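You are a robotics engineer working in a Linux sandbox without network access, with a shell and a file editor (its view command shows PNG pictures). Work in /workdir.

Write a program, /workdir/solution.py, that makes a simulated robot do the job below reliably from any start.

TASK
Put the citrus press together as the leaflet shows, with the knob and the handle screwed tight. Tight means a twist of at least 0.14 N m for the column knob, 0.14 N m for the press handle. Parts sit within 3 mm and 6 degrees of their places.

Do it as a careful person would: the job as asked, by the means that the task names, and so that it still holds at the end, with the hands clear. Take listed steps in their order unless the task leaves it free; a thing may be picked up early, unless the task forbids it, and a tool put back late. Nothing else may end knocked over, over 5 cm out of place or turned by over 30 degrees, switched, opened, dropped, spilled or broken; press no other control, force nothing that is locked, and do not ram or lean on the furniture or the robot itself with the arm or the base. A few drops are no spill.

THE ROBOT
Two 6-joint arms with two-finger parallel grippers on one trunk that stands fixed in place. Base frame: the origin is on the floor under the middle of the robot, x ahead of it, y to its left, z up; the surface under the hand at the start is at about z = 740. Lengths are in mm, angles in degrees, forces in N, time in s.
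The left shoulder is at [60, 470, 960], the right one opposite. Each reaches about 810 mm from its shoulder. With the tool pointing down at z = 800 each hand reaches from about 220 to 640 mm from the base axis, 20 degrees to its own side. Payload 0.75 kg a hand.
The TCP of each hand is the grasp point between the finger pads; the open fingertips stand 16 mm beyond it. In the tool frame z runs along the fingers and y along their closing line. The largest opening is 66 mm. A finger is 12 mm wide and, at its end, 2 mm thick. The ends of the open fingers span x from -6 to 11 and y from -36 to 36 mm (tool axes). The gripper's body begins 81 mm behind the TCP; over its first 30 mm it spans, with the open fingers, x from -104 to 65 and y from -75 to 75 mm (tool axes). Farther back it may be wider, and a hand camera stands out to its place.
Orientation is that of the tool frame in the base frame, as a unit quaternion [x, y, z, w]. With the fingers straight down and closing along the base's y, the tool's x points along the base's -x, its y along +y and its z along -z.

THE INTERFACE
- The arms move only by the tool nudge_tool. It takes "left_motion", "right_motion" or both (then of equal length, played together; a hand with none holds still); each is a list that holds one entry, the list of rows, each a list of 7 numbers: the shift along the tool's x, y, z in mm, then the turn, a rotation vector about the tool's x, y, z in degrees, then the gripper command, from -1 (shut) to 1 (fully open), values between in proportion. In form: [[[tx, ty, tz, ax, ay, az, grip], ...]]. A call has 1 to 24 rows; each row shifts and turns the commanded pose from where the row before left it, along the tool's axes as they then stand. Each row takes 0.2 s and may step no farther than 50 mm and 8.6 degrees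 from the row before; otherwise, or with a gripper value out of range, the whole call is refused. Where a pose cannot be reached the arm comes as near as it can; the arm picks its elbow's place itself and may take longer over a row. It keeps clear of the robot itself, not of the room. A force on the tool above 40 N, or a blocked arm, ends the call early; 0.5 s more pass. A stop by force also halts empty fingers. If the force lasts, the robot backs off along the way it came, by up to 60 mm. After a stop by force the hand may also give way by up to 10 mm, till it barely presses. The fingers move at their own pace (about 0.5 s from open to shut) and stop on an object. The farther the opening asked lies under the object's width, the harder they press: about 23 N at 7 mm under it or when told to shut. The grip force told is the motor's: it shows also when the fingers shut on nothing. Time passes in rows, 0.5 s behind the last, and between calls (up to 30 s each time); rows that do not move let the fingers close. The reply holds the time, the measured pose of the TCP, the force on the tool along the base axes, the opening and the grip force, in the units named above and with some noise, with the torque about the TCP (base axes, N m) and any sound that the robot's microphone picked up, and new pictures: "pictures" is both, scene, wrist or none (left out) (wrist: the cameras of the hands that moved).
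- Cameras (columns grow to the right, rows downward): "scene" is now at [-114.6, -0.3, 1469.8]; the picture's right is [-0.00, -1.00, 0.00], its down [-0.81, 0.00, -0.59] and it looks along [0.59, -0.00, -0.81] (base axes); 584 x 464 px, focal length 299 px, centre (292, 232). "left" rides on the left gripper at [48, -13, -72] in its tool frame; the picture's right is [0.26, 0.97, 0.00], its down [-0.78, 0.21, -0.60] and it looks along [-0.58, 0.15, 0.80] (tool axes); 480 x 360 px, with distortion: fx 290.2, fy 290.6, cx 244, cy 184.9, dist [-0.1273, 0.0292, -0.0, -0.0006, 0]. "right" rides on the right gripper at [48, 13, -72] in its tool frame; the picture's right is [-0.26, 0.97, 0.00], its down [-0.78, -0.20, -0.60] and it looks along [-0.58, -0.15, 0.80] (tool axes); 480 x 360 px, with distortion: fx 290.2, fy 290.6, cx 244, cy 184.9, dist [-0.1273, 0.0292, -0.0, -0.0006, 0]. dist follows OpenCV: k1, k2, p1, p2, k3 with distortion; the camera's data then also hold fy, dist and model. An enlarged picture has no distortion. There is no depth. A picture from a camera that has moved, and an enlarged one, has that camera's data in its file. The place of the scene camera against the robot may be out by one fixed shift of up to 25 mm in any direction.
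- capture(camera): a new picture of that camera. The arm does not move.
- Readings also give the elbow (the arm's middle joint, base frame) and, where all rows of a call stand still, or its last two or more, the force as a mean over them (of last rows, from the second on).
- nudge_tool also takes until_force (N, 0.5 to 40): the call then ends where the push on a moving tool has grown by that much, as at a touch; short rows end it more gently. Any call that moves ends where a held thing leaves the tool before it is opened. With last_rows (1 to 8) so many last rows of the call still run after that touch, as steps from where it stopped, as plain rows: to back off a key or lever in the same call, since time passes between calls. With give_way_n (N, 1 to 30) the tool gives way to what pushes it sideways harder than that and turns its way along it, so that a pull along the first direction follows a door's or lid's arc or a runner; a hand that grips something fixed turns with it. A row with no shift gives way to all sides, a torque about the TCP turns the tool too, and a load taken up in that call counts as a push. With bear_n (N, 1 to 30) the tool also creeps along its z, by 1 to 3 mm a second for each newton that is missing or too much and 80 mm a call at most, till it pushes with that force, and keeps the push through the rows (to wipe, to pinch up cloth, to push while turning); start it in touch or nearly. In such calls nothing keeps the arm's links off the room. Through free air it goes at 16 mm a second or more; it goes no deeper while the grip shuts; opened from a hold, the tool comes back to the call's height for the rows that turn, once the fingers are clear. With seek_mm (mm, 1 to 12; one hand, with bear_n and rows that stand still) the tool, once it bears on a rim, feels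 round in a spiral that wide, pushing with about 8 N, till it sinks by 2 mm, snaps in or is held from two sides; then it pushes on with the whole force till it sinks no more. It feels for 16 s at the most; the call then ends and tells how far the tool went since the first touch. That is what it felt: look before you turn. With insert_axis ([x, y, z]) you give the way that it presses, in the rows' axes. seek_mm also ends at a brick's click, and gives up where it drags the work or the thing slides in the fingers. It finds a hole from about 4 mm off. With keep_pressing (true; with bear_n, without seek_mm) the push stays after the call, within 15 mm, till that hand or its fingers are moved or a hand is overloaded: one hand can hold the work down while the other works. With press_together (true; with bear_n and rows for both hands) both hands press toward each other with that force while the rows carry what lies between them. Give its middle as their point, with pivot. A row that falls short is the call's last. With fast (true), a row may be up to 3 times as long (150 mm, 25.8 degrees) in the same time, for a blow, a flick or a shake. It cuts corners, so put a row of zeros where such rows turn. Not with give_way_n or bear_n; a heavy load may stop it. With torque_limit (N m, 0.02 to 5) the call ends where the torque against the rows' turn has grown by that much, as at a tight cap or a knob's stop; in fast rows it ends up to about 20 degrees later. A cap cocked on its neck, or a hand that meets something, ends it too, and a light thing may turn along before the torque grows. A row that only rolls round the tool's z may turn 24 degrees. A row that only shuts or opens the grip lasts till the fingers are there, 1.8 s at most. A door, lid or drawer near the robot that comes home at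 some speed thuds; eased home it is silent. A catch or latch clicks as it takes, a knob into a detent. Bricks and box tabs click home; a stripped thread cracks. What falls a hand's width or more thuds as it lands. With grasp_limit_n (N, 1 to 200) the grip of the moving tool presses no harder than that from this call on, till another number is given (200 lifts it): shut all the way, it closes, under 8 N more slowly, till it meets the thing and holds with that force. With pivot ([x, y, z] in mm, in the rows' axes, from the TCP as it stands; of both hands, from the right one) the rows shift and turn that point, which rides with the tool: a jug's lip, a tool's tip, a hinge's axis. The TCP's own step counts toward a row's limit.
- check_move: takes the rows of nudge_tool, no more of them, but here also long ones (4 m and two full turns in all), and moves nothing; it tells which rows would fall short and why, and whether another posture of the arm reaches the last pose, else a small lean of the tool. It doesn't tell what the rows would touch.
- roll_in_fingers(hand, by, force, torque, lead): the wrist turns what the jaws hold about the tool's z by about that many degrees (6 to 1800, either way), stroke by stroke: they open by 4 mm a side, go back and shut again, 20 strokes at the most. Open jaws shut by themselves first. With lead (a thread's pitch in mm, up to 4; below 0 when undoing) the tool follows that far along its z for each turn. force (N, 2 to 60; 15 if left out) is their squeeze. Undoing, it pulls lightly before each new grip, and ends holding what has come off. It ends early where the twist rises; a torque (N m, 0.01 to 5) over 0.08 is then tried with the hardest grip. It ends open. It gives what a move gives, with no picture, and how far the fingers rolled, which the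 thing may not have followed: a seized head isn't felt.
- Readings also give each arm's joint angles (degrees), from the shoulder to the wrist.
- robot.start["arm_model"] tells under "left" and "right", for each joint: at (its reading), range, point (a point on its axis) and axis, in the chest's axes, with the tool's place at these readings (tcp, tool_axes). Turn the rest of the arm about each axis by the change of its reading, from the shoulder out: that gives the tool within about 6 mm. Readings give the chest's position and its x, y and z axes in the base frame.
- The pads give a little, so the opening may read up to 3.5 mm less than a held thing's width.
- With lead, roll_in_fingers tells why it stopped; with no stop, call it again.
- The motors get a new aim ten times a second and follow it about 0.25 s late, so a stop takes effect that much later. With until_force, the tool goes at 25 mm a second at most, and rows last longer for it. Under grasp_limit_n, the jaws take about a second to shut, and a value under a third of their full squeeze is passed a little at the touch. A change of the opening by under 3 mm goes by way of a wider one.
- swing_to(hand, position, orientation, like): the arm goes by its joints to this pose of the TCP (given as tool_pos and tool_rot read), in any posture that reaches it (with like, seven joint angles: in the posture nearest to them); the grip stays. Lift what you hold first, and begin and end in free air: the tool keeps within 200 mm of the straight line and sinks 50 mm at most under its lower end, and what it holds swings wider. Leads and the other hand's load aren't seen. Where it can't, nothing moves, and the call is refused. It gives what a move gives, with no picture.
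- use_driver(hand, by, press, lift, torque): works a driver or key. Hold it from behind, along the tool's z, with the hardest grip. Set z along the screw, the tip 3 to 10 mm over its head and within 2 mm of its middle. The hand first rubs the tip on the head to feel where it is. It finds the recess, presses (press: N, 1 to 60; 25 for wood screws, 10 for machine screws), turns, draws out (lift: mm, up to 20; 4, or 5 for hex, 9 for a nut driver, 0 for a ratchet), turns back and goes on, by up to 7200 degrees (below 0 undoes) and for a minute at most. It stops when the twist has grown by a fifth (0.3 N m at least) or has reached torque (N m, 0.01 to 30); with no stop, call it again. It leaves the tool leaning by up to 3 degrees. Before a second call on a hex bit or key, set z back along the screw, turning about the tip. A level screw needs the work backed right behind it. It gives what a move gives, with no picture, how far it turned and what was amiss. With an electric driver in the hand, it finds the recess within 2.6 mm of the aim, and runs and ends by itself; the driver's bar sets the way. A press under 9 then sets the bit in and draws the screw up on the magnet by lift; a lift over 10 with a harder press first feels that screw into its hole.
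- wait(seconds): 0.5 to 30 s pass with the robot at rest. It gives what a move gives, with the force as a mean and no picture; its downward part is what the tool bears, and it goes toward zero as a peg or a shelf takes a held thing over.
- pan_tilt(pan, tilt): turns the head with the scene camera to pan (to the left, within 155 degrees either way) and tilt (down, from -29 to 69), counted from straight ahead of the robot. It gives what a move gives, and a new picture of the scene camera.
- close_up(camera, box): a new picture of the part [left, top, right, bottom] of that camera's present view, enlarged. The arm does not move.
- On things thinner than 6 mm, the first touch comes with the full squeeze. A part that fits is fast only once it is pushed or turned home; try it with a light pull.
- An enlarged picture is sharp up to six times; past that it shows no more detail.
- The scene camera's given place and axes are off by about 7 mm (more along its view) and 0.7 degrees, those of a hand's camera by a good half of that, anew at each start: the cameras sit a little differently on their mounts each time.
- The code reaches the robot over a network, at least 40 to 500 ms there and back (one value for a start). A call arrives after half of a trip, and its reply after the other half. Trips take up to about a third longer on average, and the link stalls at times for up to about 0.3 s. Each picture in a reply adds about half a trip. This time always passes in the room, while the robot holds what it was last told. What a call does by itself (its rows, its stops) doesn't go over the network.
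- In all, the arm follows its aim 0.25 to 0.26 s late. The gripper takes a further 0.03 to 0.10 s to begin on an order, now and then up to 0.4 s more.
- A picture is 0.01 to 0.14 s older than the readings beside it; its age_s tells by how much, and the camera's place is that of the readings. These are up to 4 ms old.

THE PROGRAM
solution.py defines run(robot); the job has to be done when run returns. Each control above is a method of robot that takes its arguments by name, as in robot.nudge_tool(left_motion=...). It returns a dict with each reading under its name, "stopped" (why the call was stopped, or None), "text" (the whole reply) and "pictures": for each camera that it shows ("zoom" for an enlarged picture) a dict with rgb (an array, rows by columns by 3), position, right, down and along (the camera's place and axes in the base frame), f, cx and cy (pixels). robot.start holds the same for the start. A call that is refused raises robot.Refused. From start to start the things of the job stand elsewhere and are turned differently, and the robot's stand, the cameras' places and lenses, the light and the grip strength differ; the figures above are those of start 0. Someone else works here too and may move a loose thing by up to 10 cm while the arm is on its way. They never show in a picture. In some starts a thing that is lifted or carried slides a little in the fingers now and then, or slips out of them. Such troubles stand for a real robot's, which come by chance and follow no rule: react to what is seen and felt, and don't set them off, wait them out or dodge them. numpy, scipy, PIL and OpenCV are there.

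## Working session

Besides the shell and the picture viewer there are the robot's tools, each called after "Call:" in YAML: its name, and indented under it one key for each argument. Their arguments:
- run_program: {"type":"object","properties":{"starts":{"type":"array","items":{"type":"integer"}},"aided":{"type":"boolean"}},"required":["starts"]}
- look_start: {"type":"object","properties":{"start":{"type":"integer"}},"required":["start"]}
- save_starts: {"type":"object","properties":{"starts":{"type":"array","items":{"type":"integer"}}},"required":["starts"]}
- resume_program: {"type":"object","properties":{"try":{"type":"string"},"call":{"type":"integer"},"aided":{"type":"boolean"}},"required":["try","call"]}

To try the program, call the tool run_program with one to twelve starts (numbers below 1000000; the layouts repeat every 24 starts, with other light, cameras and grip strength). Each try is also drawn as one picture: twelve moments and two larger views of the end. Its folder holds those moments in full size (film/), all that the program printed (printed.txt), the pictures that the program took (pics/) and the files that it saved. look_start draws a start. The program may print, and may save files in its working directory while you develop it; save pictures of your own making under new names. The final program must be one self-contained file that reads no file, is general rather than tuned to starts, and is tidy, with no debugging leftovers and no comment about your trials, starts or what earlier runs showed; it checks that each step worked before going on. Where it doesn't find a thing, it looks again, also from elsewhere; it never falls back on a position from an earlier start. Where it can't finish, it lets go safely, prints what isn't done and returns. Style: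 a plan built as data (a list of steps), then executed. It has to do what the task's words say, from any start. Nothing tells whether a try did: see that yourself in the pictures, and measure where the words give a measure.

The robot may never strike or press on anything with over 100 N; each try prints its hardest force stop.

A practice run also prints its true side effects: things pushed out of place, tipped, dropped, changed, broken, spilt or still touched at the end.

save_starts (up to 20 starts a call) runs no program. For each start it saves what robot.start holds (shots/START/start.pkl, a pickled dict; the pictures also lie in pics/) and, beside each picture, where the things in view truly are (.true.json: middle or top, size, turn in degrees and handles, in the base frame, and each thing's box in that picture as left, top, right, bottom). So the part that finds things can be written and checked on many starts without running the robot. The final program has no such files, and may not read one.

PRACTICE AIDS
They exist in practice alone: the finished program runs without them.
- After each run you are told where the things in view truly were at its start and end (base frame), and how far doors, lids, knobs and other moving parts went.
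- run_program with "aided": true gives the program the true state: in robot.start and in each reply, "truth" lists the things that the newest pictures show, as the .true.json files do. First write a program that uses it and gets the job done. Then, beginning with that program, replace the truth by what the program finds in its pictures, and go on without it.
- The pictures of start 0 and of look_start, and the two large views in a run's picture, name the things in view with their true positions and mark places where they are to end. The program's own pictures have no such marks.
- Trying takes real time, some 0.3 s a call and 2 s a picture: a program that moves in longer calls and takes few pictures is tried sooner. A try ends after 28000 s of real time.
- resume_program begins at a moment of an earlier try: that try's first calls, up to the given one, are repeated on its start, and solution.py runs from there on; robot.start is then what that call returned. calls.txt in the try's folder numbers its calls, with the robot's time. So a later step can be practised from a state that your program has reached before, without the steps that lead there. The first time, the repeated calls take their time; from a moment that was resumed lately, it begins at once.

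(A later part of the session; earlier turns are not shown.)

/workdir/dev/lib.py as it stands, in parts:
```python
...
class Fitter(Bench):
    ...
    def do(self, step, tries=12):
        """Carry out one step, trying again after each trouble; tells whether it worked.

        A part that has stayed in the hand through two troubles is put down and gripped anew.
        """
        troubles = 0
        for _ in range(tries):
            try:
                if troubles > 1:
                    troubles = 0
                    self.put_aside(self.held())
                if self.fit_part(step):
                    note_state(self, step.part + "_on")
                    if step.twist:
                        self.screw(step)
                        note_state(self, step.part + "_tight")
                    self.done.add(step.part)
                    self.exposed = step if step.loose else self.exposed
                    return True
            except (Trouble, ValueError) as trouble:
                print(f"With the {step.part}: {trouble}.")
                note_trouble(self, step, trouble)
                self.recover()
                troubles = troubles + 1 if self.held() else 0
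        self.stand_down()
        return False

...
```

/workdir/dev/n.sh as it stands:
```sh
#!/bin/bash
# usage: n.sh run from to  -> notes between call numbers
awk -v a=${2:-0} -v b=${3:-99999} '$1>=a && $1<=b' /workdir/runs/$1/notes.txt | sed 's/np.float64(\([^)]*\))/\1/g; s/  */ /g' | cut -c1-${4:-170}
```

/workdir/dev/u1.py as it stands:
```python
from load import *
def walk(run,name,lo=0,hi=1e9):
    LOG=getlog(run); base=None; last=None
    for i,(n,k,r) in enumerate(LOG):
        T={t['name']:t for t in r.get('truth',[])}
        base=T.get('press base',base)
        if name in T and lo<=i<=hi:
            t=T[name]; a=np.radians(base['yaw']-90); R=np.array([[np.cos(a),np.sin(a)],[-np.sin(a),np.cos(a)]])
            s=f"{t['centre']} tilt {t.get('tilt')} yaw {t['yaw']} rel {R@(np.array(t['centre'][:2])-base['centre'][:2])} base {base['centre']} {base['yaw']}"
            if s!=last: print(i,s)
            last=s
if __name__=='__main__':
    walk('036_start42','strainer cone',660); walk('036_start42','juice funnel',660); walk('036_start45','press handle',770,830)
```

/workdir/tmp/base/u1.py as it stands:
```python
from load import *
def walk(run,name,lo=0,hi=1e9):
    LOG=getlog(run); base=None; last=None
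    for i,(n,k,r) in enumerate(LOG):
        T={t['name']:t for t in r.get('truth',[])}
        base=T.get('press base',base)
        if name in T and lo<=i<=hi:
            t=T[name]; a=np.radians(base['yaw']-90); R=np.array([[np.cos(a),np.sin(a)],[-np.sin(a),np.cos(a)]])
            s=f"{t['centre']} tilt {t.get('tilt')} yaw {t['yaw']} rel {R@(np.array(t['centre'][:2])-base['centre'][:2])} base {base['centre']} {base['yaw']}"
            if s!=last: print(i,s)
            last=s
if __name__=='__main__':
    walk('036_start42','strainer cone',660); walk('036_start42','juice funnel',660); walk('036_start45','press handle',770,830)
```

View /workdir/tmp/a.png

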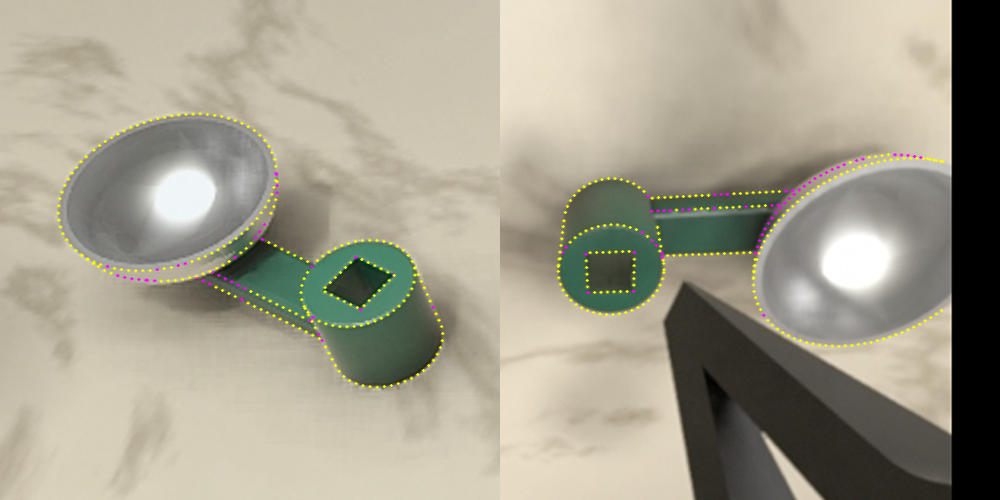

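Call:
run_program:
  starts: [24,26,28,30,34,36,37,40,42,43,44,46]
  aided: true

```text
start 24: the program ran to its end; ended at 2388 s after 1319 calls; force stops 0; side effects: none; picture: runs/038_start24/film.png
truly, at the start (base frame, mm): press base middle [500.0, 18.0, 874.0], turned -81.0 degrees; juice cup middle [322.0, 28.0, 768.0], turned 64.0 degrees; spacer sleeve middle [571.0, 224.0, 785.0], turned -171.0 degrees; ring bracket middle [440.0, 262.0, 754.0], turned -110.0 degrees; juice funnel middle [410.0, -329.0, 764.0], turned -159.0 degrees; strainer cone middle [548.0, -146.0, 761.0], turned 117.0 degrees; coil spring middle [663.0, 152.0, 777.0], turned -63.0 degrees; press head middle [498.0, 421.0, 768.0], turned -90.0 degrees; column knob middle [449.0, -144.0, 754.0], turned -97.0 degrees; press handle middle [559.0, -395.0, 789.0], turned -16.0 degrees; drying ring middle [381.0, -229.0, 760.0], turned 90.0 degrees; peg board middle [548.0, -295.0, 751.0], turned -90.0 degrees
truly, at the end (base frame, mm): press base middle [500.0, 18.0, 874.0], turned -81.0 degrees; juice cup middle [467.0, 13.0, 784.0], turned -69.0 degrees; ring bracket middle [499.0, 18.0, 859.0], turned -81.0 degrees; juice funnel middle [467.0, 12.0, 844.0], turned -51.0 degrees; strainer cone middle [466.0, 13.0, 878.0], turned -173.0 degrees; coil spring middle [559.0, 27.0, 912.0], turned -144.0 degrees; press head middle [503.0, 18.0, 977.0], turned -81.0 degrees; column knob middle [560.0, 27.0, 1018.0], turned 6.0 degrees; press handle middle [475.0, 14.0, 1047.0], turned -14.0 degrees; blue glass cloth middle [308.0, 814.0, 755.0]; yellow bitters bottle middle [323.0, -860.0, 807.0], turned 6.0 degrees
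Not done: []

start 26: the program ran to its end; ended at 1475 s after 880 calls; force stops 0; side effects: none; picture: runs/038_start26/film.png
truly, at the start (base frame, mm): press base middle [454.0, -52.0, 874.0], turned -90.0 degrees; juice cup middle [294.0, -82.0, 768.0], turned -175.0 degrees; spacer sleeve middle [295.0, 13.0, 785.0], turned -152.0 degrees; ring bracket middle [428.0, 127.0, 754.0], turned -103.0 degrees; juice funnel middle [341.0, -409.0, 766.0], turned -150.0 degrees; strainer cone middle [517.0, -189.0, 761.0], turned 90.0 degrees; coil spring middle [571.0, 238.0, 777.0], turned -70.0 degrees; press head middle [502.0, 416.0, 768.0], turned -93.0 degrees; column knob middle [486.0, -286.0, 766.0], turned -160.0 degrees; press handle middle [491.0, -448.0, 789.0], turned -82.0 degrees; drying ring middle [353.0, -280.0, 760.0], turned 90.0 degrees; peg board middle [482.0, -348.0, 751.0], turned -92.0 degrees
truly, at the end (base frame, mm): press base middle [454.0, -52.0, 874.0], turned -90.0 degrees; juice cup middle [421.0, -52.0, 784.0], turned -177.0 degrees; ring bracket middle [453.0, -52.0, 859.0], turned -90.0 degrees; juice funnel middle [420.0, -52.0, 845.0], turned 124.0 degrees; strainer cone middle [420.0, -51.0, 878.0], turned -179.0 degrees; coil spring middle [514.0, -52.0, 912.0], turned 95.0 degrees; press head middle [457.0, -52.0, 976.0], turned -90.0 degrees; column knob middle [514.0, -53.0, 1018.0], turned 93.0 degrees; press handle middle [428.0, -52.0, 1047.0], turned -77.0 degrees; blue glass cloth middle [258.0, 764.0, 755.0]
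Not done: []

start 28: the program ran to its end; ended at 2084 s after 1055 calls; force stops 0; side effects: none; picture: runs/038_start28/film.png
truly, at the start (base frame, mm): press base middle [476.0, 68.0, 874.0], turned -173.0 degrees; juice cup middle [355.0, -111.0, 768.0], turned 84.0 degrees; spacer sleeve middle [354.0, 5.0, 785.0], turned -144.0 degrees; ring bracket middle [676.0, 275.0, 754.0], turned 121.0 degrees; juice funnel middle [390.0, -212.0, 770.0], turned 85.0 degrees; strainer cone middle [562.0, -106.0, 761.0], turned -3.0 degrees; coil spring middle [630.0, 125.0, 777.0], turned -80.0 degrees; press head middle [439.0, 393.0, 768.0], turned 73.0 degrees; column knob middle [391.0, -314.0, 754.0], turned 113.0 degrees; press handle middle [593.0, -194.0, 789.0], turned 151.0 degrees; blue glass cloth middle [308.0, 814.0, 755.0]; drying ring middle [390.0, -212.0, 760.0], turned 85.0 degrees; red napkin middle [527.0, 819.0, 758.0]; peg board middle [548.0, -295.0, 751.0], turned -90.0 degrees
truly, at the end (base frame, mm): press base middle [476.0, 68.0, 874.0], turned -173.0 degrees; juice cup middle [473.0, 103.0, 784.0], turned 143.0 degrees; spacer sleeve middle [484.0, 8.0, 801.0], turned -82.0 degrees; ring bracket middle [476.0, 69.0, 859.0], turned -172.0 degrees; juice funnel middle [471.0, 102.0, 845.0], turned -159.0 degrees; strainer cone middle [471.0, 103.0, 878.0], turned 17.0 degrees; coil spring middle [484.0, 8.0, 912.0], turned -23.0 degrees; press head middle [476.0, 65.0, 977.0], turned -173.0 degrees; column knob middle [484.0, 8.0, 1018.0], turned -13.0 degrees; press handle middle [472.0, 93.0, 1047.0], turned 109.0 degrees; blue glass cloth middle [308.0, 814.0, 755.0]; yellow bitters bottle middle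 [323.0, -860.0, 807.0], turned 6.0 degrees
Not done: []

start 30: the program ran to its end; ended at 2157 s after 1161 calls; force stops 0; side effects: none; picture: runs/038_start30/film.png
truly, at the start (base frame, mm): press base middle [501.0, -15.0, 874.0], turned -91.0 degrees; juice cup middle [323.0, -100.0, 768.0], turned 27.0 degrees; spacer sleeve middle [354.0, 47.0, 785.0], turned -73.0 degrees; ring bracket middle [599.0, 189.0, 754.0], turned 119.0 degrees; juice funnel middle [386.0, -217.0, 770.0], turned 78.0 degrees; strainer cone middle [546.0, -156.0, 761.0], turned 13.0 degrees; coil spring middle [532.0, 339.0, 777.0], turned -68.0 degrees; press head middle [398.0, 233.0, 768.0], turned 179.0 degrees; column knob middle [581.0, -352.0, 766.0], turned 18.0 degrees; press handle middle [490.0, -264.0, 789.0], turned 180.0 degrees; drying ring middle [386.0, -217.0, 760.0], turned 78.0 degrees; peg board middle [548.0, -295.0, 751.0], turned -90.0 degrees
truly, at the end (base frame, mm): press base middle [501.0, -15.0, 874.0], turned -91.0 degrees; juice cup middle [466.0, -15.0, 784.0], turned -122.0 degrees; ring bracket middle [500.0, -15.0, 859.0], turned -91.0 degrees; juice funnel middle [467.0, -15.0, 844.0], turned -29.0 degrees; strainer cone middle [466.0, -15.0, 878.0], turned 42.0 degrees; coil spring middle [562.0, -16.0, 912.0], turned -104.0 degrees; press head middle [504.0, -15.0, 977.0], turned -91.0 degrees; column knob middle [561.0, -16.0, 1018.0], turned 47.0 degrees; press handle middle [475.0, -15.0, 1047.0], turned 162.0 degrees; blue glass cloth middle [307.0, 814.0, 755.0]; yellow bitters bottle middle [323.0, -860.0, 807.0], turned 7.0 degrees
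Not done: []

start 34: the program ran to its end; ended at 1929 s after 1075 calls; force stops 0; side effects: none; picture: runs/038_start34/film.png
truly, at the start (base frame, mm): press base middle [445.0, 111.0, 874.0], turned -88.0 degrees; juice cup middle [295.0, -331.0, 768.0], turned 107.0 degrees; spacer sleeve middle [292.0, 163.0, 785.0], turned -9.0 degrees; ring bracket middle [367.0, 293.0, 754.0], turned 53.0 degrees; juice funnel middle [311.0, -121.0, 770.0], turned 81.0 degrees; strainer cone middle [435.0, -88.0, 761.0], turned 100.0 degrees; coil spring middle [548.0, 338.0, 777.0], turned -140.0 degrees; press head middle [482.0, 525.0, 768.0], turned -118.0 degrees; column knob middle [381.0, -354.0, 754.0], turned 4.0 degrees; press handle middle [359.0, -290.0, 757.0], turned -61.0 degrees; drying ring middle [311.0, -121.0, 760.0], turned 81.0 degrees; peg board middle [426.0, -247.0, 751.0], turned -89.0 degrees; leaflet middle [606.0, -197.0, 873.0], turned -87.0 degrees
truly, at the end (base frame, mm): press base middle [445.0, 111.0, 874.0], turned -88.0 degrees; juice cup middle [411.0, 111.0, 784.0], turned -30.0 degrees; ring bracket middle [445.0, 111.0, 859.0], turned -89.0 degrees; juice funnel middle [411.0, 109.0, 845.0], turned -172.0 degrees; strainer cone middle [411.0, 109.0, 878.0], turned 44.0 degrees; coil spring middle [506.0, 112.0, 912.0], turned 169.0 degrees; press head middle [449.0, 111.0, 976.0], turned -88.0 degrees; column knob middle [506.0, 112.0, 1018.0], turned -171.0 degrees; press handle middle [420.0, 110.0, 1047.0], turned 105.0 degrees; yellow bitters bottle middle [223.0, -810.0, 807.0], turned 6.0 degrees; green bitters bottle middle [313.0, -810.0, 807.0], turned -6.0 degrees
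Not done: []

start 36: the program ran to its end; ended at 1903 s after 974 calls; force stops 0; side effects: none; picture: runs/038_start36/film.png
truly, at the start (base frame, mm): press base middle [440.0, 68.0, 874.0], turned -92.0 degrees; juice cup middle [321.0, -67.0, 768.0], turned -67.0 degrees; spacer sleeve middle [525.0, 322.0, 785.0], turned 72.0 degrees; ring bracket middle [415.0, 317.0, 754.0], turned -3.0 degrees; juice funnel middle [352.0, -310.0, 766.0], turned -2.0 degrees; strainer cone middle [493.0, -82.0, 761.0], turned 96.0 degrees; coil spring middle [562.0, 235.0, 777.0], turned -70.0 degrees; press head middle [542.0, 509.0, 768.0], turned -131.0 degrees; column knob middle [476.0, -341.0, 754.0], turned -165.0 degrees; press handle middle [402.0, -97.0, 789.0], turned 33.0 degrees; drying ring middle [353.0, -180.0, 760.0], turned 90.0 degrees; peg board middle [498.0, -245.0, 751.0], turned -90.0 degrees; leaflet middle [657.0, -102.0, 873.0], turned -90.0 degrees
truly, at the end (base frame, mm): press base middle [441.0, 68.0, 874.0], turned -92.0 degrees; juice cup middle [407.0, 68.0, 784.0], turned -86.0 degrees; ring bracket middle [440.0, 68.0, 859.0], turned -92.0 degrees; juice funnel middle [406.0, 69.0, 845.0], turned -108.0 degrees; strainer cone middle [407.0, 69.0, 878.0], turned 59.0 degrees; coil spring middle [501.0, 65.0, 912.0], turned -24.0 degrees; press head middle [444.0, 68.0, 976.0], turned -92.0 degrees; column knob middle [501.0, 66.0, 1018.0], turned 4.0 degrees; press handle middle [415.0, 69.0, 1047.0], turned -40.0 degrees; yellow bitters bottle middle [273.0, -810.0, 807.0], turned 6.0 degrees; green bitters bottle middle [363.0, -810.0, 807.0], turned -6.0 degrees
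Not done: []

start 37: the program ran to its end; ended at 1992 s after 1178 calls; force stops 0; side effects: none; picture: runs/038_start37/film.png
truly, at the start (base frame, mm): press base middle [431.0, 16.0, 874.0], turned -90.0 degrees; juice cup middle [458.0, 151.0, 768.0], turned 27.0 degrees; spacer sleeve middle [296.0, -104.0, 785.0], turned -178.0 degrees; ring bracket middle [593.0, 298.0, 754.0], turned 177.0 degrees; juice funnel middle [350.0, -378.0, 766.0], turned 90.0 degrees; strainer cone middle [488.0, -125.0, 761.0], turned 89.0 degrees; coil spring middle [593.0, 174.0, 777.0], turned 148.0 degrees; press head middle [395.0, 342.0, 768.0], turned 6.0 degrees; column knob middle [554.0, -214.0, 755.0], turned -87.0 degrees; press handle middle [472.0, -392.0, 789.0], turned 62.0 degrees; drying ring middle [353.0, -230.0, 760.0], turned 90.0 degrees; peg board middle [505.0, -272.0, 751.0], turned -86.0 degrees; leaflet middle [677.0, -240.0, 873.0], turned -90.0 degrees
truly, at the end (base frame, mm): press base middle [431.0, 16.0, 874.0], turned -90.0 degrees; juice cup middle [398.0, 14.0, 784.0], turned 11.0 degrees; spacer sleeve middle [492.0, 16.0, 801.0], turned -90.0 degrees; ring bracket middle [430.0, 16.0, 859.0], turned -90.0 degrees; juice funnel middle [396.0, 15.0, 844.0], turned -131.0 degrees; strainer cone middle [394.0, 15.0, 878.0], turned 161.0 degrees; coil spring middle [491.0, 17.0, 912.0], turned -121.0 degrees; press head middle [409.0, 59.0, 781.0], turned 49.0 degrees; column knob middle [554.0, -214.0, 755.0], turned -87.0 degrees; press handle middle [472.0, -392.0, 789.0], turned 62.0 degrees; yellow bitters bottle middle [273.0, -860.0, 807.0], turned 7.0 degrees; green bitters bottle middle [363.0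, -860.0, 807.0], turned -6.0 degrees; red napkin middle [477.0, 819.0, 758.0]
Giving up: same trouble 4 times
Not done: ['head', 'knob', 'handle']

start 40: the program ran to its end; ended at 1613 s after 946 calls; force stops 0; side effects: none; picture: runs/038_start40/film.png
truly, at the start (base frame, mm): press base middle [551.0, 20.0, 874.0], turned -90.0 degrees; juice cup middle [488.0, -111.0, 768.0], turned -10.0 degrees; spacer sleeve middle [408.0, -100.0, 785.0], turned 5.0 degrees; ring bracket middle [521.0, 261.0, 754.0], turned -87.0 degrees; juice funnel middle [469.0, -358.0, 766.0], turned 23.0 degrees; strainer cone middle [601.0, -130.0, 761.0], turned 77.0 degrees; coil spring middle [403.0, 89.0, 777.0], turned -156.0 degrees; press head middle [490.0, 430.0, 768.0], turned -70.0 degrees; column knob middle [624.0, -330.0, 766.0], turned -47.0 degrees; press handle middle [634.0, -412.0, 789.0], turned -77.0 degrees; drying ring middle [453.0, -230.0, 760.0], turned 90.0 degrees; peg board middle [601.0, -293.0, 751.0], turned -95.0 degrees
truly, at the end (base frame, mm): press base middle [551.0, 20.0, 874.0], turned -90.0 degrees; juice cup middle [517.0, 20.0, 784.0], turned -61.0 degrees; ring bracket middle [550.0, 19.0, 859.0], turned -90.0 degrees; juice funnel middle [517.0, 20.0, 844.0], turned -54.0 degrees; strainer cone middle [517.0, 20.0, 878.0], turned 61.0 degrees; coil spring middle [611.0, 19.0, 912.0], turned -93.0 degrees; press head middle [554.0, 19.0, 977.0], turned -90.0 degrees; column knob middle [611.0, 19.0, 1018.0], turned 37.0 degrees; press handle middle [525.0, 19.0, 1047.0], turned -63.0 degrees; blue glass cloth middle [358.0, 814.0, 755.0]; yellow bitters bottle middle [373.0, -860.0, 807.0],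 turned 6.0 degrees
Not done: []

start 42: the program ran to its end; ended at 1781 s after 1019 calls; force stops 0; side effects: none; picture: runs/038_start42/film.png
truly, at the start (base frame, mm): press base middle [394.0, 130.0, 874.0], turned -98.0 degrees; juice cup middle [362.0, -14.0, 768.0], turned -110.0 degrees; spacer sleeve middle [384.0, 492.0, 785.0], turned 170.0 degrees; ring bracket middle [404.0, 339.0, 754.0], turned -117.0 degrees; juice funnel middle [336.0, -163.0, 770.0], turned 95.0 degrees; strainer cone middle [465.0, -62.0, 761.0], turned 94.0 degrees; coil spring middle [572.0, 318.0, 777.0], turned -153.0 degrees; press head middle [611.0, 480.0, 768.0], turned -91.0 degrees; column knob middle [402.0, -166.0, 754.0], turned 16.0 degrees; press handle middle [424.0, -238.0, 789.0], turned 166.0 degrees; drying ring middle [336.0, -163.0, 760.0], turned 95.0 degrees; peg board middle [498.0, -195.0, 751.0], turned -90.0 degrees; leaflet middle [651.0, -173.0, 873.0], turned -88.0 degrees
truly, at the end (base frame, mm): press base middle [394.0, 130.0, 874.0], turned -98.0 degrees; juice cup middle [360.0, 135.0, 784.0], turned -111.0 degrees; spacer sleeve middle [453.0, 122.0, 801.0], turned -6.0 degrees; ring bracket middle [393.0, 130.0, 859.0], turned -98.0 degrees; juice funnel middle [359.0, 134.0, 845.0], turned -121.0 degrees; strainer cone middle [358.0, 135.0, 878.0], turned 177.0 degrees; coil spring middle [454.0, 122.0, 912.0], turned -85.0 degrees; press head middle [397.0, 130.0, 977.0], turned -98.0 degrees; column knob middle [453.0, 122.0, 1018.0], turned -31.0 degrees; press handle middle [368.0, 134.0, 1047.0], turned -152.0 degrees; yellow bitters bottle middle [273.0, -760.0, 807.0], turned 6.0 degrees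; green bitters bottle middle [363.0, -760.0, 807.0], turned -6.0 degrees; red bitters bottle middle [273.0, -845.0, 807.0], turned -20.0 degrees; purple bitters bottle middle [363.0, -845.0, 807.0], turned 20.0 degrees
Not done: []

start 43: the program ran to its end; ended at 1617 s after 1076 calls; force stops 0; side effects: none; picture: runs/038_start43/film.png
truly, at the start (base frame, mm): press base middle [405.0, 48.0, 874.0], turned -78.0 degrees; juice cup middle [311.0, -107.0, 768.0], turned 169.0 degrees; spacer sleeve middle [559.0, 212.0, 785.0], turned -28.0 degrees; ring bracket middle [328.0, 277.0, 754.0], turned -85.0 degrees; juice funnel middle [315.0, -212.0, 770.0], turned 82.0 degrees; strainer cone middle [443.0, -141.0, 761.0], turned 99.0 degrees; coil spring middle [458.0, 255.0, 777.0], turned 176.0 degrees; press head middle [425.0, 465.0, 768.0], turned 91.0 degrees; column knob middle [452.0, -385.0, 754.0], turned -18.0 degrees; press handle middle [353.0, -358.0, 789.0], turned -120.0 degrees; drying ring middle [315.0, -212.0, 760.0], turned 82.0 degrees; peg board middle [448.0, -295.0, 751.0], turned -90.0 degrees; leaflet middle [627.0, -240.0, 873.0], turned -90.0 degrees
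truly, at the end (base frame, mm): press base middle [405.0, 48.0, 874.0], turned -78.0 degrees; juice cup middle [372.0, 40.0, 784.0], turned 28.0 degrees; ring bracket middle [405.0, 48.0, 859.0], turned -78.0 degrees; juice funnel middle [371.0, 40.0, 845.0], turned -45.0 degrees; strainer cone middle [371.0, 40.0, 878.0], turned 156.0 degrees; coil spring middle [464.0, 60.0, 912.0], turned 68.0 degrees; press head middle [408.0, 49.0, 976.0], turned -78.0 degrees; column knob middle [464.0, 60.0, 1018.0], turned -73.0 degrees; press handle middle [380.0, 43.0, 1047.0], turned 162.0 degrees; blue glass cloth middle [208.0, 814.0, 755.0]; yellow bitters bottle middle [223.0, -860.0, 807.0], turned 6.0 degrees; green bitters bottle middle [313.0, -860.0, 807.0], turned -6.0 degrees
Not done: []

start 44: the program ran to its end; ended at 1775 s after 1029 calls; force stops 0; side effects: none; picture: runs/038_start44/film.png
truly, at the start (base frame, mm): press base middle [411.0, 34.0, 874.0], turned -95.0 degrees; juice cup middle [343.0, -335.0, 768.0], turned -74.0 degrees; spacer sleeve middle [577.0, 142.0, 785.0], turned 47.0 degrees; ring bracket middle [615.0, 368.0, 754.0], turned -163.0 degrees; juice funnel middle [356.0, -129.0, 766.0], turned -111.0 degrees; strainer cone middle [510.0, -148.0, 761.0], turned 92.0 degrees; coil spring middle [460.0, 224.0, 777.0], turned -154.0 degrees; press head middle [378.0, 461.0, 768.0], turned 162.0 degrees; column knob middle [470.0, -276.0, 766.0], turned 131.0 degrees; press handle middle [495.0, -392.0, 789.0], turned -41.0 degrees; drying ring middle [353.0, -230.0, 760.0], turned 90.0 degrees; peg board middle [502.0, -292.0, 751.0], turned -93.0 degrees; leaflet middle [676.0, -257.0, 873.0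], turned -90.0 degrees
truly, at the end (base frame, mm): press base middle [411.0, 34.0, 874.0], turned -95.0 degrees; juice cup middle [377.0, 35.0, 784.0], turned 116.0 degrees; ring bracket middle [411.0, 34.0, 859.0], turned -95.0 degrees; juice funnel middle [377.0, 37.0, 844.0], turned -2.0 degrees; strainer cone middle [377.0, 37.0, 878.0], turned 160.0 degrees; coil spring middle [472.0, 29.0, 912.0], turned 111.0 degrees; press head middle [414.0, 33.0, 977.0], turned -95.0 degrees; column knob middle [471.0, 29.0, 1018.0], turned -120.0 degrees; press handle middle [386.0, 36.0, 1047.0], turned -28.0 degrees; yellow bitters bottle middle [273.0, -860.0, 807.0], turned 6.0 degrees; blue glass cloth middle [258.0, 814.0, 755.0]; green bitters bottle middle [363.0, -860.0, 807.0], turned -6.0 degrees
Not done: []

start 46: the program ran to its end; ended at 1718 s after 1011 calls; force stops 0; side effects: none; picture: runs/038_start46/film.png
truly, at the start (base frame, mm): press base middle [483.0, 29.0, 874.0], turned -81.0 degrees; juice cup middle [455.0, 262.0, 768.0], turned 48.0 degrees; spacer sleeve middle [565.0, 167.0, 785.0], turned -150.0 degrees; ring bracket middle [694.0, 189.0, 754.0], turned 90.0 degrees; juice funnel middle [406.0, -134.0, 770.0], turned 100.0 degrees; strainer cone middle [397.0, -294.0, 761.0], turned -73.0 degrees; coil spring middle [427.0, 178.0, 777.0], turned -12.0 degrees; press head middle [558.0, 399.0, 768.0], turned -108.0 degrees; column knob middle [579.0, -147.0, 766.0], turned 98.0 degrees; press handle middle [584.0, -236.0, 789.0], turned -177.0 degrees; drying ring middle [406.0, -134.0, 760.0], turned 100.0 degrees; peg board middle [546.0, -160.0, 751.0], turned -102.0 degrees
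truly, at the end (base frame, mm): press base middle [483.0, 29.0, 874.0], turned -81.0 degrees; juice cup middle [450.0, 23.0, 784.0], turned 165.0 degrees; ring bracket middle [483.0, 28.0, 859.0], turned -81.0 degrees; juice funnel middle [449.0, 23.0, 845.0], turned 22.0 degrees; strainer cone middle [449.0, 23.0, 878.0], turned -157.0 degrees; press head middle [487.0, 29.0, 976.0], turned -81.0 degrees; column knob middle [543.0, 38.0, 1018.0], turned 129.0 degrees; press handle middle [458.0, 24.0, 1047.0], turned 144.0 degrees; yellow bitters bottle middle [323.0, -810.0, 807.0], turned 6.0 degrees; green bitters bottle middle [413.0, -810.0, 807.0], turned -6.0 degrees
Not done: []
```

```bash
cd /workdir; for d in runs/038_*; do echo "== ${d#runs/038_}: $(grep 'PRINT' $d/notes.txt | grep -v 'Not done' | sed 's/ [0-9]*s PRINT//; s/With the //; s/the //g' | cut -c1-75 | paste -sd';' | cut -c1-900)"; done; cd dev; N=8 python3 u3.py 038
```

```text
== start24: 191 cup: cup is not where it was.;232 cup: cup slid in fingers.;322 cup: cup is not at its place.;1011 knob: knob keeps sliding in fingers.;1016 knob: hand has no room to put knob down.;1036 knob: knob keeps sliding in fingers.;1041 knob: hand has no room to put knob down.;1061 knob: knob keeps sliding in fingers.;1066 knob: hand has no room to put knob down.
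== start26: 501 not laid hand has no room to put spring down;506 spring: hand has no room to put spring down.;511 spring: hand has no room to put spring down.;705 not laid hand has no room to put knob down
== start28: 198 cup: cup is not where it was.
== start30: 
== start34: 263 bracket: bracket is not where it was.
== start36: 
== start37: 333 funnel: funnel is not where it was.;865 head: head is not at its place.;950 head: head is nowhere to be seen.;1026 head: head is nowhere to be seen.;1101 head: head is nowhere to be seen.;1178 head: head is nowhere to be seen.;1178 Giving up: same trouble 4 times
== start40: 492 not laid hand has no room to put spring down;497 spring: hand has no room to put spring down.;502 spring: hand has no room to put spring down.
== start42: 749 not laid cannot lay it
== start43: 1013 handle: no hand has room to bring handle to its place.
== start44: 
== start46: 277 bracket: left arm stopped: stopped in row 1 (left hand): held thing lef;284 Also, bracket is not in hand.;556 not laid hand has no room to put spring down;657 head: left arm stopped: stopped in row 8 (left hand): held thing left t;664 Also, head is not in hand.
038_start24

038_start26

038_start28

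038_start30

038_start34

038_start36

038_start37
  661 spring nudge_tool rows 9 far 72 funnel[-1, -1, 2]
  662 spring nudge_tool rows 1 far 5 funnel[1, 1, -2]
  846 head nudge_tool rows 9 far 68 cup[3, -2, 0]
038_start40

038_start42

038_start43
  681 spring nudge_tool rows 9 far 68 funnel[0, 0, 2]
038_start44
  632 spring nudge_tool rows 9 far 69 funnel[0, 0, 2]
  633 spring nudge_tool rows 1 far 3 funnel[0, 0, -2]
038_start46
```

```bash
cd /workdir && dev/n.sh 038_start37 670 890 170 | cut -c1-150; cd dev; python3 -c "
import u1; u1.walk('038_start37','press head',690,870)" | cut -c1-80 | awk 'NR%1==0' | tail -42
```

```text
676 1136s base 0.61 [-1. -0.1 0. 0. -0. 0.1]
676 1136s doubt knob 0.54 0.55 [ 0.2 -0. 0. ]
676 1136s survey leaf69 base73 peg 82 dryi92 hand90 head76 knob54T71 missing [] cpu 177 real 2327
682 1147s refit spring [45, 46, 48, 47, 44, 52, 58, 55, 44, 42, 37, 41, 41, 41, 38, 47, 34, 33, 34, 36, 38, 32, 36, 34, 29, 26, 26, 27, 28, 29, 31, 28
684 1147s sight spring [-0. 1.1 -0.2 0.6 0.9 -0. ] moved [-0.1 0.1 -0.2 0.3] [-0.7 0.2 0.1 0.1] like 57/44 46/48
684 1147s STATE spring_on
690 1158s base 0.61 [-0.7 0.4 0. 0. -0. -0.1]
690 1158s doubt knob 0.54 0.53 [ 0.1 -0.1 -0. ]
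690 1158s survey leaf69 base73 peg 82 dryi92 hand90 head76 knob54T71 missing [] cpu 184 real 2374
696 1167s refit head [72] like 71/67
698 1172s PLAN head L54w22 0.1 [ 38.1 44.9 95.4 -35.5 84.6 153. ]
705 1183s refit head [62] like 48/45
705 1183s approach moved [ 0. 1.2 -0.7]
709 1190s at grip [-0.1 0.4 0.5 0. -0.1 0.1]
710 1192s gap 23.7 22
711 1194s slide [-1.5 0.9 -3.2]
712 1196s slide [-1.9 1.2 -3.9]
716 1198s refit head [47] like 22/58
716 1198s refit head [47, 11, 23, 31, 15, 41, 36, 38, 44] like 18/60
716 1198s in hand [ 0.9 -0.3 -1.7 -1.5 -0.5 0.4]
716 1198s bring [ 62.9 32.3 71.9 -55.9 58.9 86.5] [ 63. 29.9 61. -50.4 66.9 74.6]
722 1208s refit head [34] like 22/38
722 1208s refit head [34, 14, 17, 16, 18, 24, 17, 21, 30] like 23/39
722 1208s refit head [34, 5, 6, 3, 5, 5, 5, 7, 7, 10, 7, 5, 5, 5, 7, 8, 6, 7, 13, 8, 8, 6, 7, 6, 8, 4, 6, 5, 13, 10, 9, 9, 9, 9, 9, 10, 13, 14, 9, 10,
722 1208s in hand [ 0.1 0.6 0.9 -0.5 1.7 0. ]
730 1227s sight head [-0.4 -2.1 75.1 -0.1 -1. 0.4] moved [-0.5 0.1 -0.6 0.8] [-0.6 -0.9 -0.1 0.1] like 40/49/11 1/45/0
735 1231s sight head [ 1. 1.1 48.5 -1.3 -0.4 -0.3] moved [ 0.1 -0.2 -0. 0.7] [-0.1 0.5 -0.1 0. ] like 38/64/19 10/38/0
736 1233s aim [ 0.9 -1.1 -3.8]
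737 1235s entry [0.3 1.7 6.9]
741 1236s sight head [-0.4 -1.6 45.8 0.3 0.8 -0.3] moved [-0. -0. -0.1 0.2] [ 0.1 -0.1 -0. 0.1] like 41/60/18 14/33/0
746 1239s sight head [ 0.4 -0.4 49.3 -0.8 -0.5 -0.4] moved [-0.1 0. 0.2 0.1] [-0.3 -0.1 -0. 0. ] like 38/61/19 11/40/0
747 1241s aim [ 0.4 1.1 -3.1]
748 1243s entry [0.8 0.6 6.9]
752 1244s sight head [-0.9 -1.3 45.9 -0.3 1. 0.1] moved [-0. 0.1 -0.1 0.3] [ 0.2 -0.2 0. 0. ] like 39/61/18 14/36/0
757 1248s sight head [ 1.2 -0.5 52.6 -0.3 -0.1 0.1] moved [ 0.1 -0.2 -0.2 0.2] [-0.1 -0.2 -0.1 0.1] like 37/61/18 10/42/0
758 1250s aim [-0.5 -0.4 -1.7]
759 1252s entry [ 1.1 -1.1 4.8]
763 1253s sight head [-1.2 1.8 45.5 0.1 2.2 -0.7] moved [ 0.1 -0.7 -0.6 1.4] [-1.1 -0.6 -0.1 0.1] like 12/12/9 13/9/0
768 1256s sight head [-1.9 -0. 54.6 -1.6 2.2 -0.2] moved [-0.8 -0.2 -1. 2.7] [ 0.2 -0.2 0.1 0. ] like 12/21/15 6/19/0
769 1259s aim [-0.6 -0.4 -2.5]
770 1261s entry [-0.4 -1.1 7.9]
774 1262s sight head [-1.8 0.9 48.7 -0.8 1.6 0.1] moved [-0.3 -0. -1.2 1.1] [-0.7 0.4 0. 0.1] like 14/12/12 12/2/0
779 1265s sight head [-0.5 2.9 55.1 -1.4 1.4 -0.1] moved [ 0.1 -1. -0.9 2.1] [0.7 1.1 0.6 0.2] like 14/19/21 10/16/0
780 1267s aim [-0.8 -0.7 -1. ]
781 1269s entry [-1.2 -1.4 8.5]
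785 1270s sight head [ 0.7 2.1 47.1 -0.9 0.9 -0.1] moved [-0.4 0.1 0.6 1.2] [ 0.7 -0.2 0.3 0. ] like 13/12/19 14/19/0
790 1274s sight head [ 0.2 -2.3 53.2 -0.8 -0.2 0.1] moved [-0.6 0.1 0.1 0.8] [-0.1 -0.8 -0.4 0.1] like 10/13/13 13/22/0
791 1276s aim [-0.2 0. -3.1]
792 1278s entry [-0.5 0.1 9.1]
796 1279s sight head [-0.1 -2.6 49.8 0.2 0.6 -0. ] moved [-1.9 0.9 -0.5 0.3] [ 0.1 0.1 -0.2 0.2] like 13/14/4 14/27/0
801 1282s sight head [ 0.3 2.1 51.8 1.9 -0.4 0.4] moved [-0.5 -0.4 0.5 2.4] [ 0. 0.5 -0.1 0.1] like 14/14/7 9/40/0
802 1284s aim [-0.2 -0.3 -0.3]
803 1286s entry [-2.6 -2.5 4.7]
807 1288s sight head [ 1. 3.2 45.8 1.4 2.8 -0.7] moved [-0.2 -0.5 -0.1 2.8] [-0.1 -1.1 0.1 0.1] like 15/9/4 10/22/0
812 1291s sight head [ 2.8 3.2 53.4 -0.5 0.2 -0.2] moved [ 1. -0.1 -0.9 0.7] [0.5 0.2 0.4 0.2] like 8/14/9 6/39/0
813 1293s aim [-0.4 -0.3 -3. ]
814 1295s entry [-1.2 -1. 5.2]
818 1296s sight head [ 2.1 4.7 44.7 -0.7 1.2 -0. ] moved [-0.3 -0.7 0.1 1.1] [-0.5 1.4 -0.1 0. ] like 10/7/14 14/10/0
823 1300s sight head [ 2.3 0.7 50.8 -1.4 0.4 0.2] moved [ 0.4 -0. 0.2 1.5] [ 0.3 -0.7 0.3 0.1] like 10/12/9 14/26/0
824 1302s aim [-4.2 -3.1 -0.9]
825 1304s entry [-4.7 -4.1 4.2]
829 1305s sight head [ 4.4 3.1 44.5 0.9 1.4 -1.1] moved [ 0.7 -0.1 -1.9 1.6] [ 0.5 -0.4 0.2 0. ] like 10/9/8 13/31/0
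834 1308s sight head [ 6.3 -0.8 53.5 -1.3 -0.5 -0.3] moved [ 1.3 -0.1 -1.3 1.3] [-0. 0.1 -0.1 0.1] like 12/11/8 11/47/0
835 1310s aim [ 0.4 -0.1 4.1]
836 1313s entry [-2.6 -1.9 3.7]
840 1314s sight head [ 3.8 2.6 42.2 4.3 0.6 -0.2] moved [-0.1 -0.6 0.6 4. ] [-0.2 -0.1 -0. 0. ] like 19/8/8 16/27/0
841 1317s slide [-12. -8.6 10.4]
843 1320s eased [-11.2 -10.4 4.8]
849 1325s sight head [12.2 12.2 3.5 -4.1 0.6 -1.9] moved [-0.3 -0.9 1.7 4.5] [-0.3 0.2 0.5 0.2] like 6/12 32/24
859 1342s base 0.5 [-0.6 0.2 0. 0. 0. -0.1]
859 1342s doubt knob 0.54 0.55 [ 0.2 -0. 0. ]
859 1342s survey leaf69 base73 peg 82 dryi92 hand90 knob54T71 missing [] cpu 204 real 2886
865 1353s refit head [21, 19, 20, 19, 21] like 21/19
865 1353s PRINT With the head: the head is not at its place.
865 1353s trace see_at_place < fit_part < do
873 1361s base 0.53 [-0.1 -0. 0.1 0. 0. 0. ]
873 1361s doubt knob 0.54 0.53 [-0. 0.1 -0. ]
873 1361s survey leaf69 base73 peg 82 dryi92 hand90 knob54T71 missing ['head'] cpu 207 real 2916
879 1372s askew head 0.33 [502.8 -70.6 804.2] like 31/19
886 1416s search head 380 0 0.0
720 [435.0, 17.0, 1049.0] tilt 1 yaw -90.0 rel [-4. -1.] base [431.0, 16.0, 874.
723 [435.0, 17.0, 1052.0] tilt 1 yaw -90.0 rel [-4. -1.] base [431.0, 16.0, 874.
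725 [435.0, 17.0, 1053.0] tilt 1 yaw -90.0 rel [-4. -1.] base [431.0, 16.0, 874.
731 [433.0, 14.0, 1025.0] tilt 0 yaw -91.0 rel [-2.  2.] base [431.0, 16.0, 874.
736 [435.0, 15.0, 1024.0] tilt 1 yaw -90.0 rel [-4.  1.] base [431.0, 16.0, 874.
737 [434.0, 17.0, 1021.0] tilt 2 yaw -91.0 rel [-3. -1.] base [431.0, 16.0, 874.
742 [434.0, 15.0, 1026.0] tilt 1 yaw -91.0 rel [-3.  1.] base [431.0, 16.0, 874.
747 [434.0, 16.0, 1024.0] tilt 1 yaw -90.0 rel [-3.  0.] base [431.0, 16.0, 874.
748 [434.0, 16.0, 1021.0] tilt 2 yaw -90.0 rel [-3.  0.] base [431.0, 16.0, 874.
753 [433.0, 15.0, 1028.0] tilt 1 yaw -90.0 rel [-2.  1.] base [431.0, 16.0, 874.
754 [433.0, 15.0, 1029.0] tilt 1 yaw -90.0 rel [-2.  1.] base [431.0, 16.0, 874.
758 [432.0, 14.0, 1025.0] tilt 1 yaw -90.0 rel [-1.  2.] base [431.0, 16.0, 874.
759 [434.0, 13.0, 1016.0] tilt 10 yaw -91.0 rel [-3.  3.] base [431.0, 16.0, 874
764 [436.0, 14.0, 1024.0] tilt 7 yaw -90.0 rel [-5.  2.] base [431.0, 16.0, 874.
768 [435.0, 14.0, 1024.0] tilt 7 yaw -90.0 rel [-4.  2.] base [431.0, 16.0, 874.
769 [435.0, 14.0, 1020.0] tilt 6 yaw -90.0 rel [-4.  2.] base [431.0, 16.0, 874.
770 [436.0, 13.0, 1017.0] tilt 10 yaw -90.0 rel [-5.  3.] base [431.0, 16.0, 874
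775 [436.0, 13.0, 1023.0] tilt 8 yaw -90.0 rel [-5.  3.] base [431.0, 16.0, 874.
776 [435.0, 13.0, 1023.0] tilt 8 yaw -90.0 rel [-4.  3.] base [431.0, 16.0, 874.
780 [435.0, 14.0, 1019.0] tilt 8 yaw -89.0 rel [-4.  2.] base [431.0, 16.0, 874.
781 [435.0, 13.0, 1014.0] tilt 13 yaw -90.0 rel [-4.  3.] base [431.0, 16.0, 874
782 [435.0, 13.0, 1014.0] tilt 13 yaw -89.0 rel [-4.  3.] base [431.0, 16.0, 874
786 [435.0, 16.0, 1021.0] tilt 13 yaw -90.0 rel [-4.  0.] base [431.0, 16.0, 874
791 [435.0, 16.0, 1015.0] tilt 13 yaw -90.0 rel [-4.  0.] base [431.0, 16.0, 874
792 [435.0, 16.0, 1015.0] tilt 14 yaw -90.0 rel [-4.  0.] base [431.0, 16.0, 874
797 [435.0, 12.0, 1017.0] tilt 13 yaw -90.0 rel [-4.  4.] base [431.0, 16.0, 874
802 [434.0, 14.0, 1016.0] tilt 13 yaw -90.0 rel [-3.  2.] base [431.0, 16.0, 874
803 [433.0, 12.0, 1006.0] tilt 23 yaw -90.0 rel [-2.  4.] base [431.0, 16.0, 874
808 [433.0, 11.0, 1016.0] tilt 20 yaw -89.0 rel [-2.  5.] base [431.0, 16.0, 874
813 [434.0, 12.0, 1011.0] tilt 19 yaw -89.0 rel [-3.  4.] base [431.0, 16.0, 874
814 [433.0, 11.0, 1006.0] tilt 23 yaw -88.0 rel [-2.  5.] base [431.0, 16.0, 874
819 [433.0, 14.0, 1013.0] tilt 21 yaw -89.0 rel [-2.  2.] base [431.0, 16.0, 874
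825 [433.0, 13.0, 1004.0] tilt 25 yaw -89.0 rel [-2.  3.] base [431.0, 16.0, 874
830 [433.0, 15.0, 1014.0] tilt 23 yaw -88.0 rel [-2.  1.] base [431.0, 16.0, 874
831 [434.0, 15.0, 1015.0] tilt 23 yaw -88.0 rel [-3.  1.] base [431.0, 16.0, 874
835 [438.0, 16.0, 1016.0] tilt 25 yaw -88.0 rel [-7.  0.] base [431.0, 16.0, 874
836 [440.0, 14.0, 998.0] tilt 46 yaw -89.0 rel [-9.  2.] base [431.0, 16.0, 874.
841 [437.0, 7.0, 961.0] tilt 66 yaw -90.0 rel [-6.  9.] base [431.0, 16.0, 874.0
842 [437.0, 6.0, 961.0] tilt 67 yaw -89.0 rel [-6. 10.] base [431.0, 16.0, 874.0
843 [441.0, 5.0, 956.0] tilt 71 yaw -85.0 rel [-10.  11.] base [431.0, 16.0, 874
845 [423.0, -1.0, 923.0] tilt 108 yaw -95.0 rel [ 8. 17.] base [431.0, 16.0, 874
846 [409.0, 59.0, 781.0] tilt 174 yaw 49.0 rel [ 22. -43.] base [431.0, 16.0, 87
```

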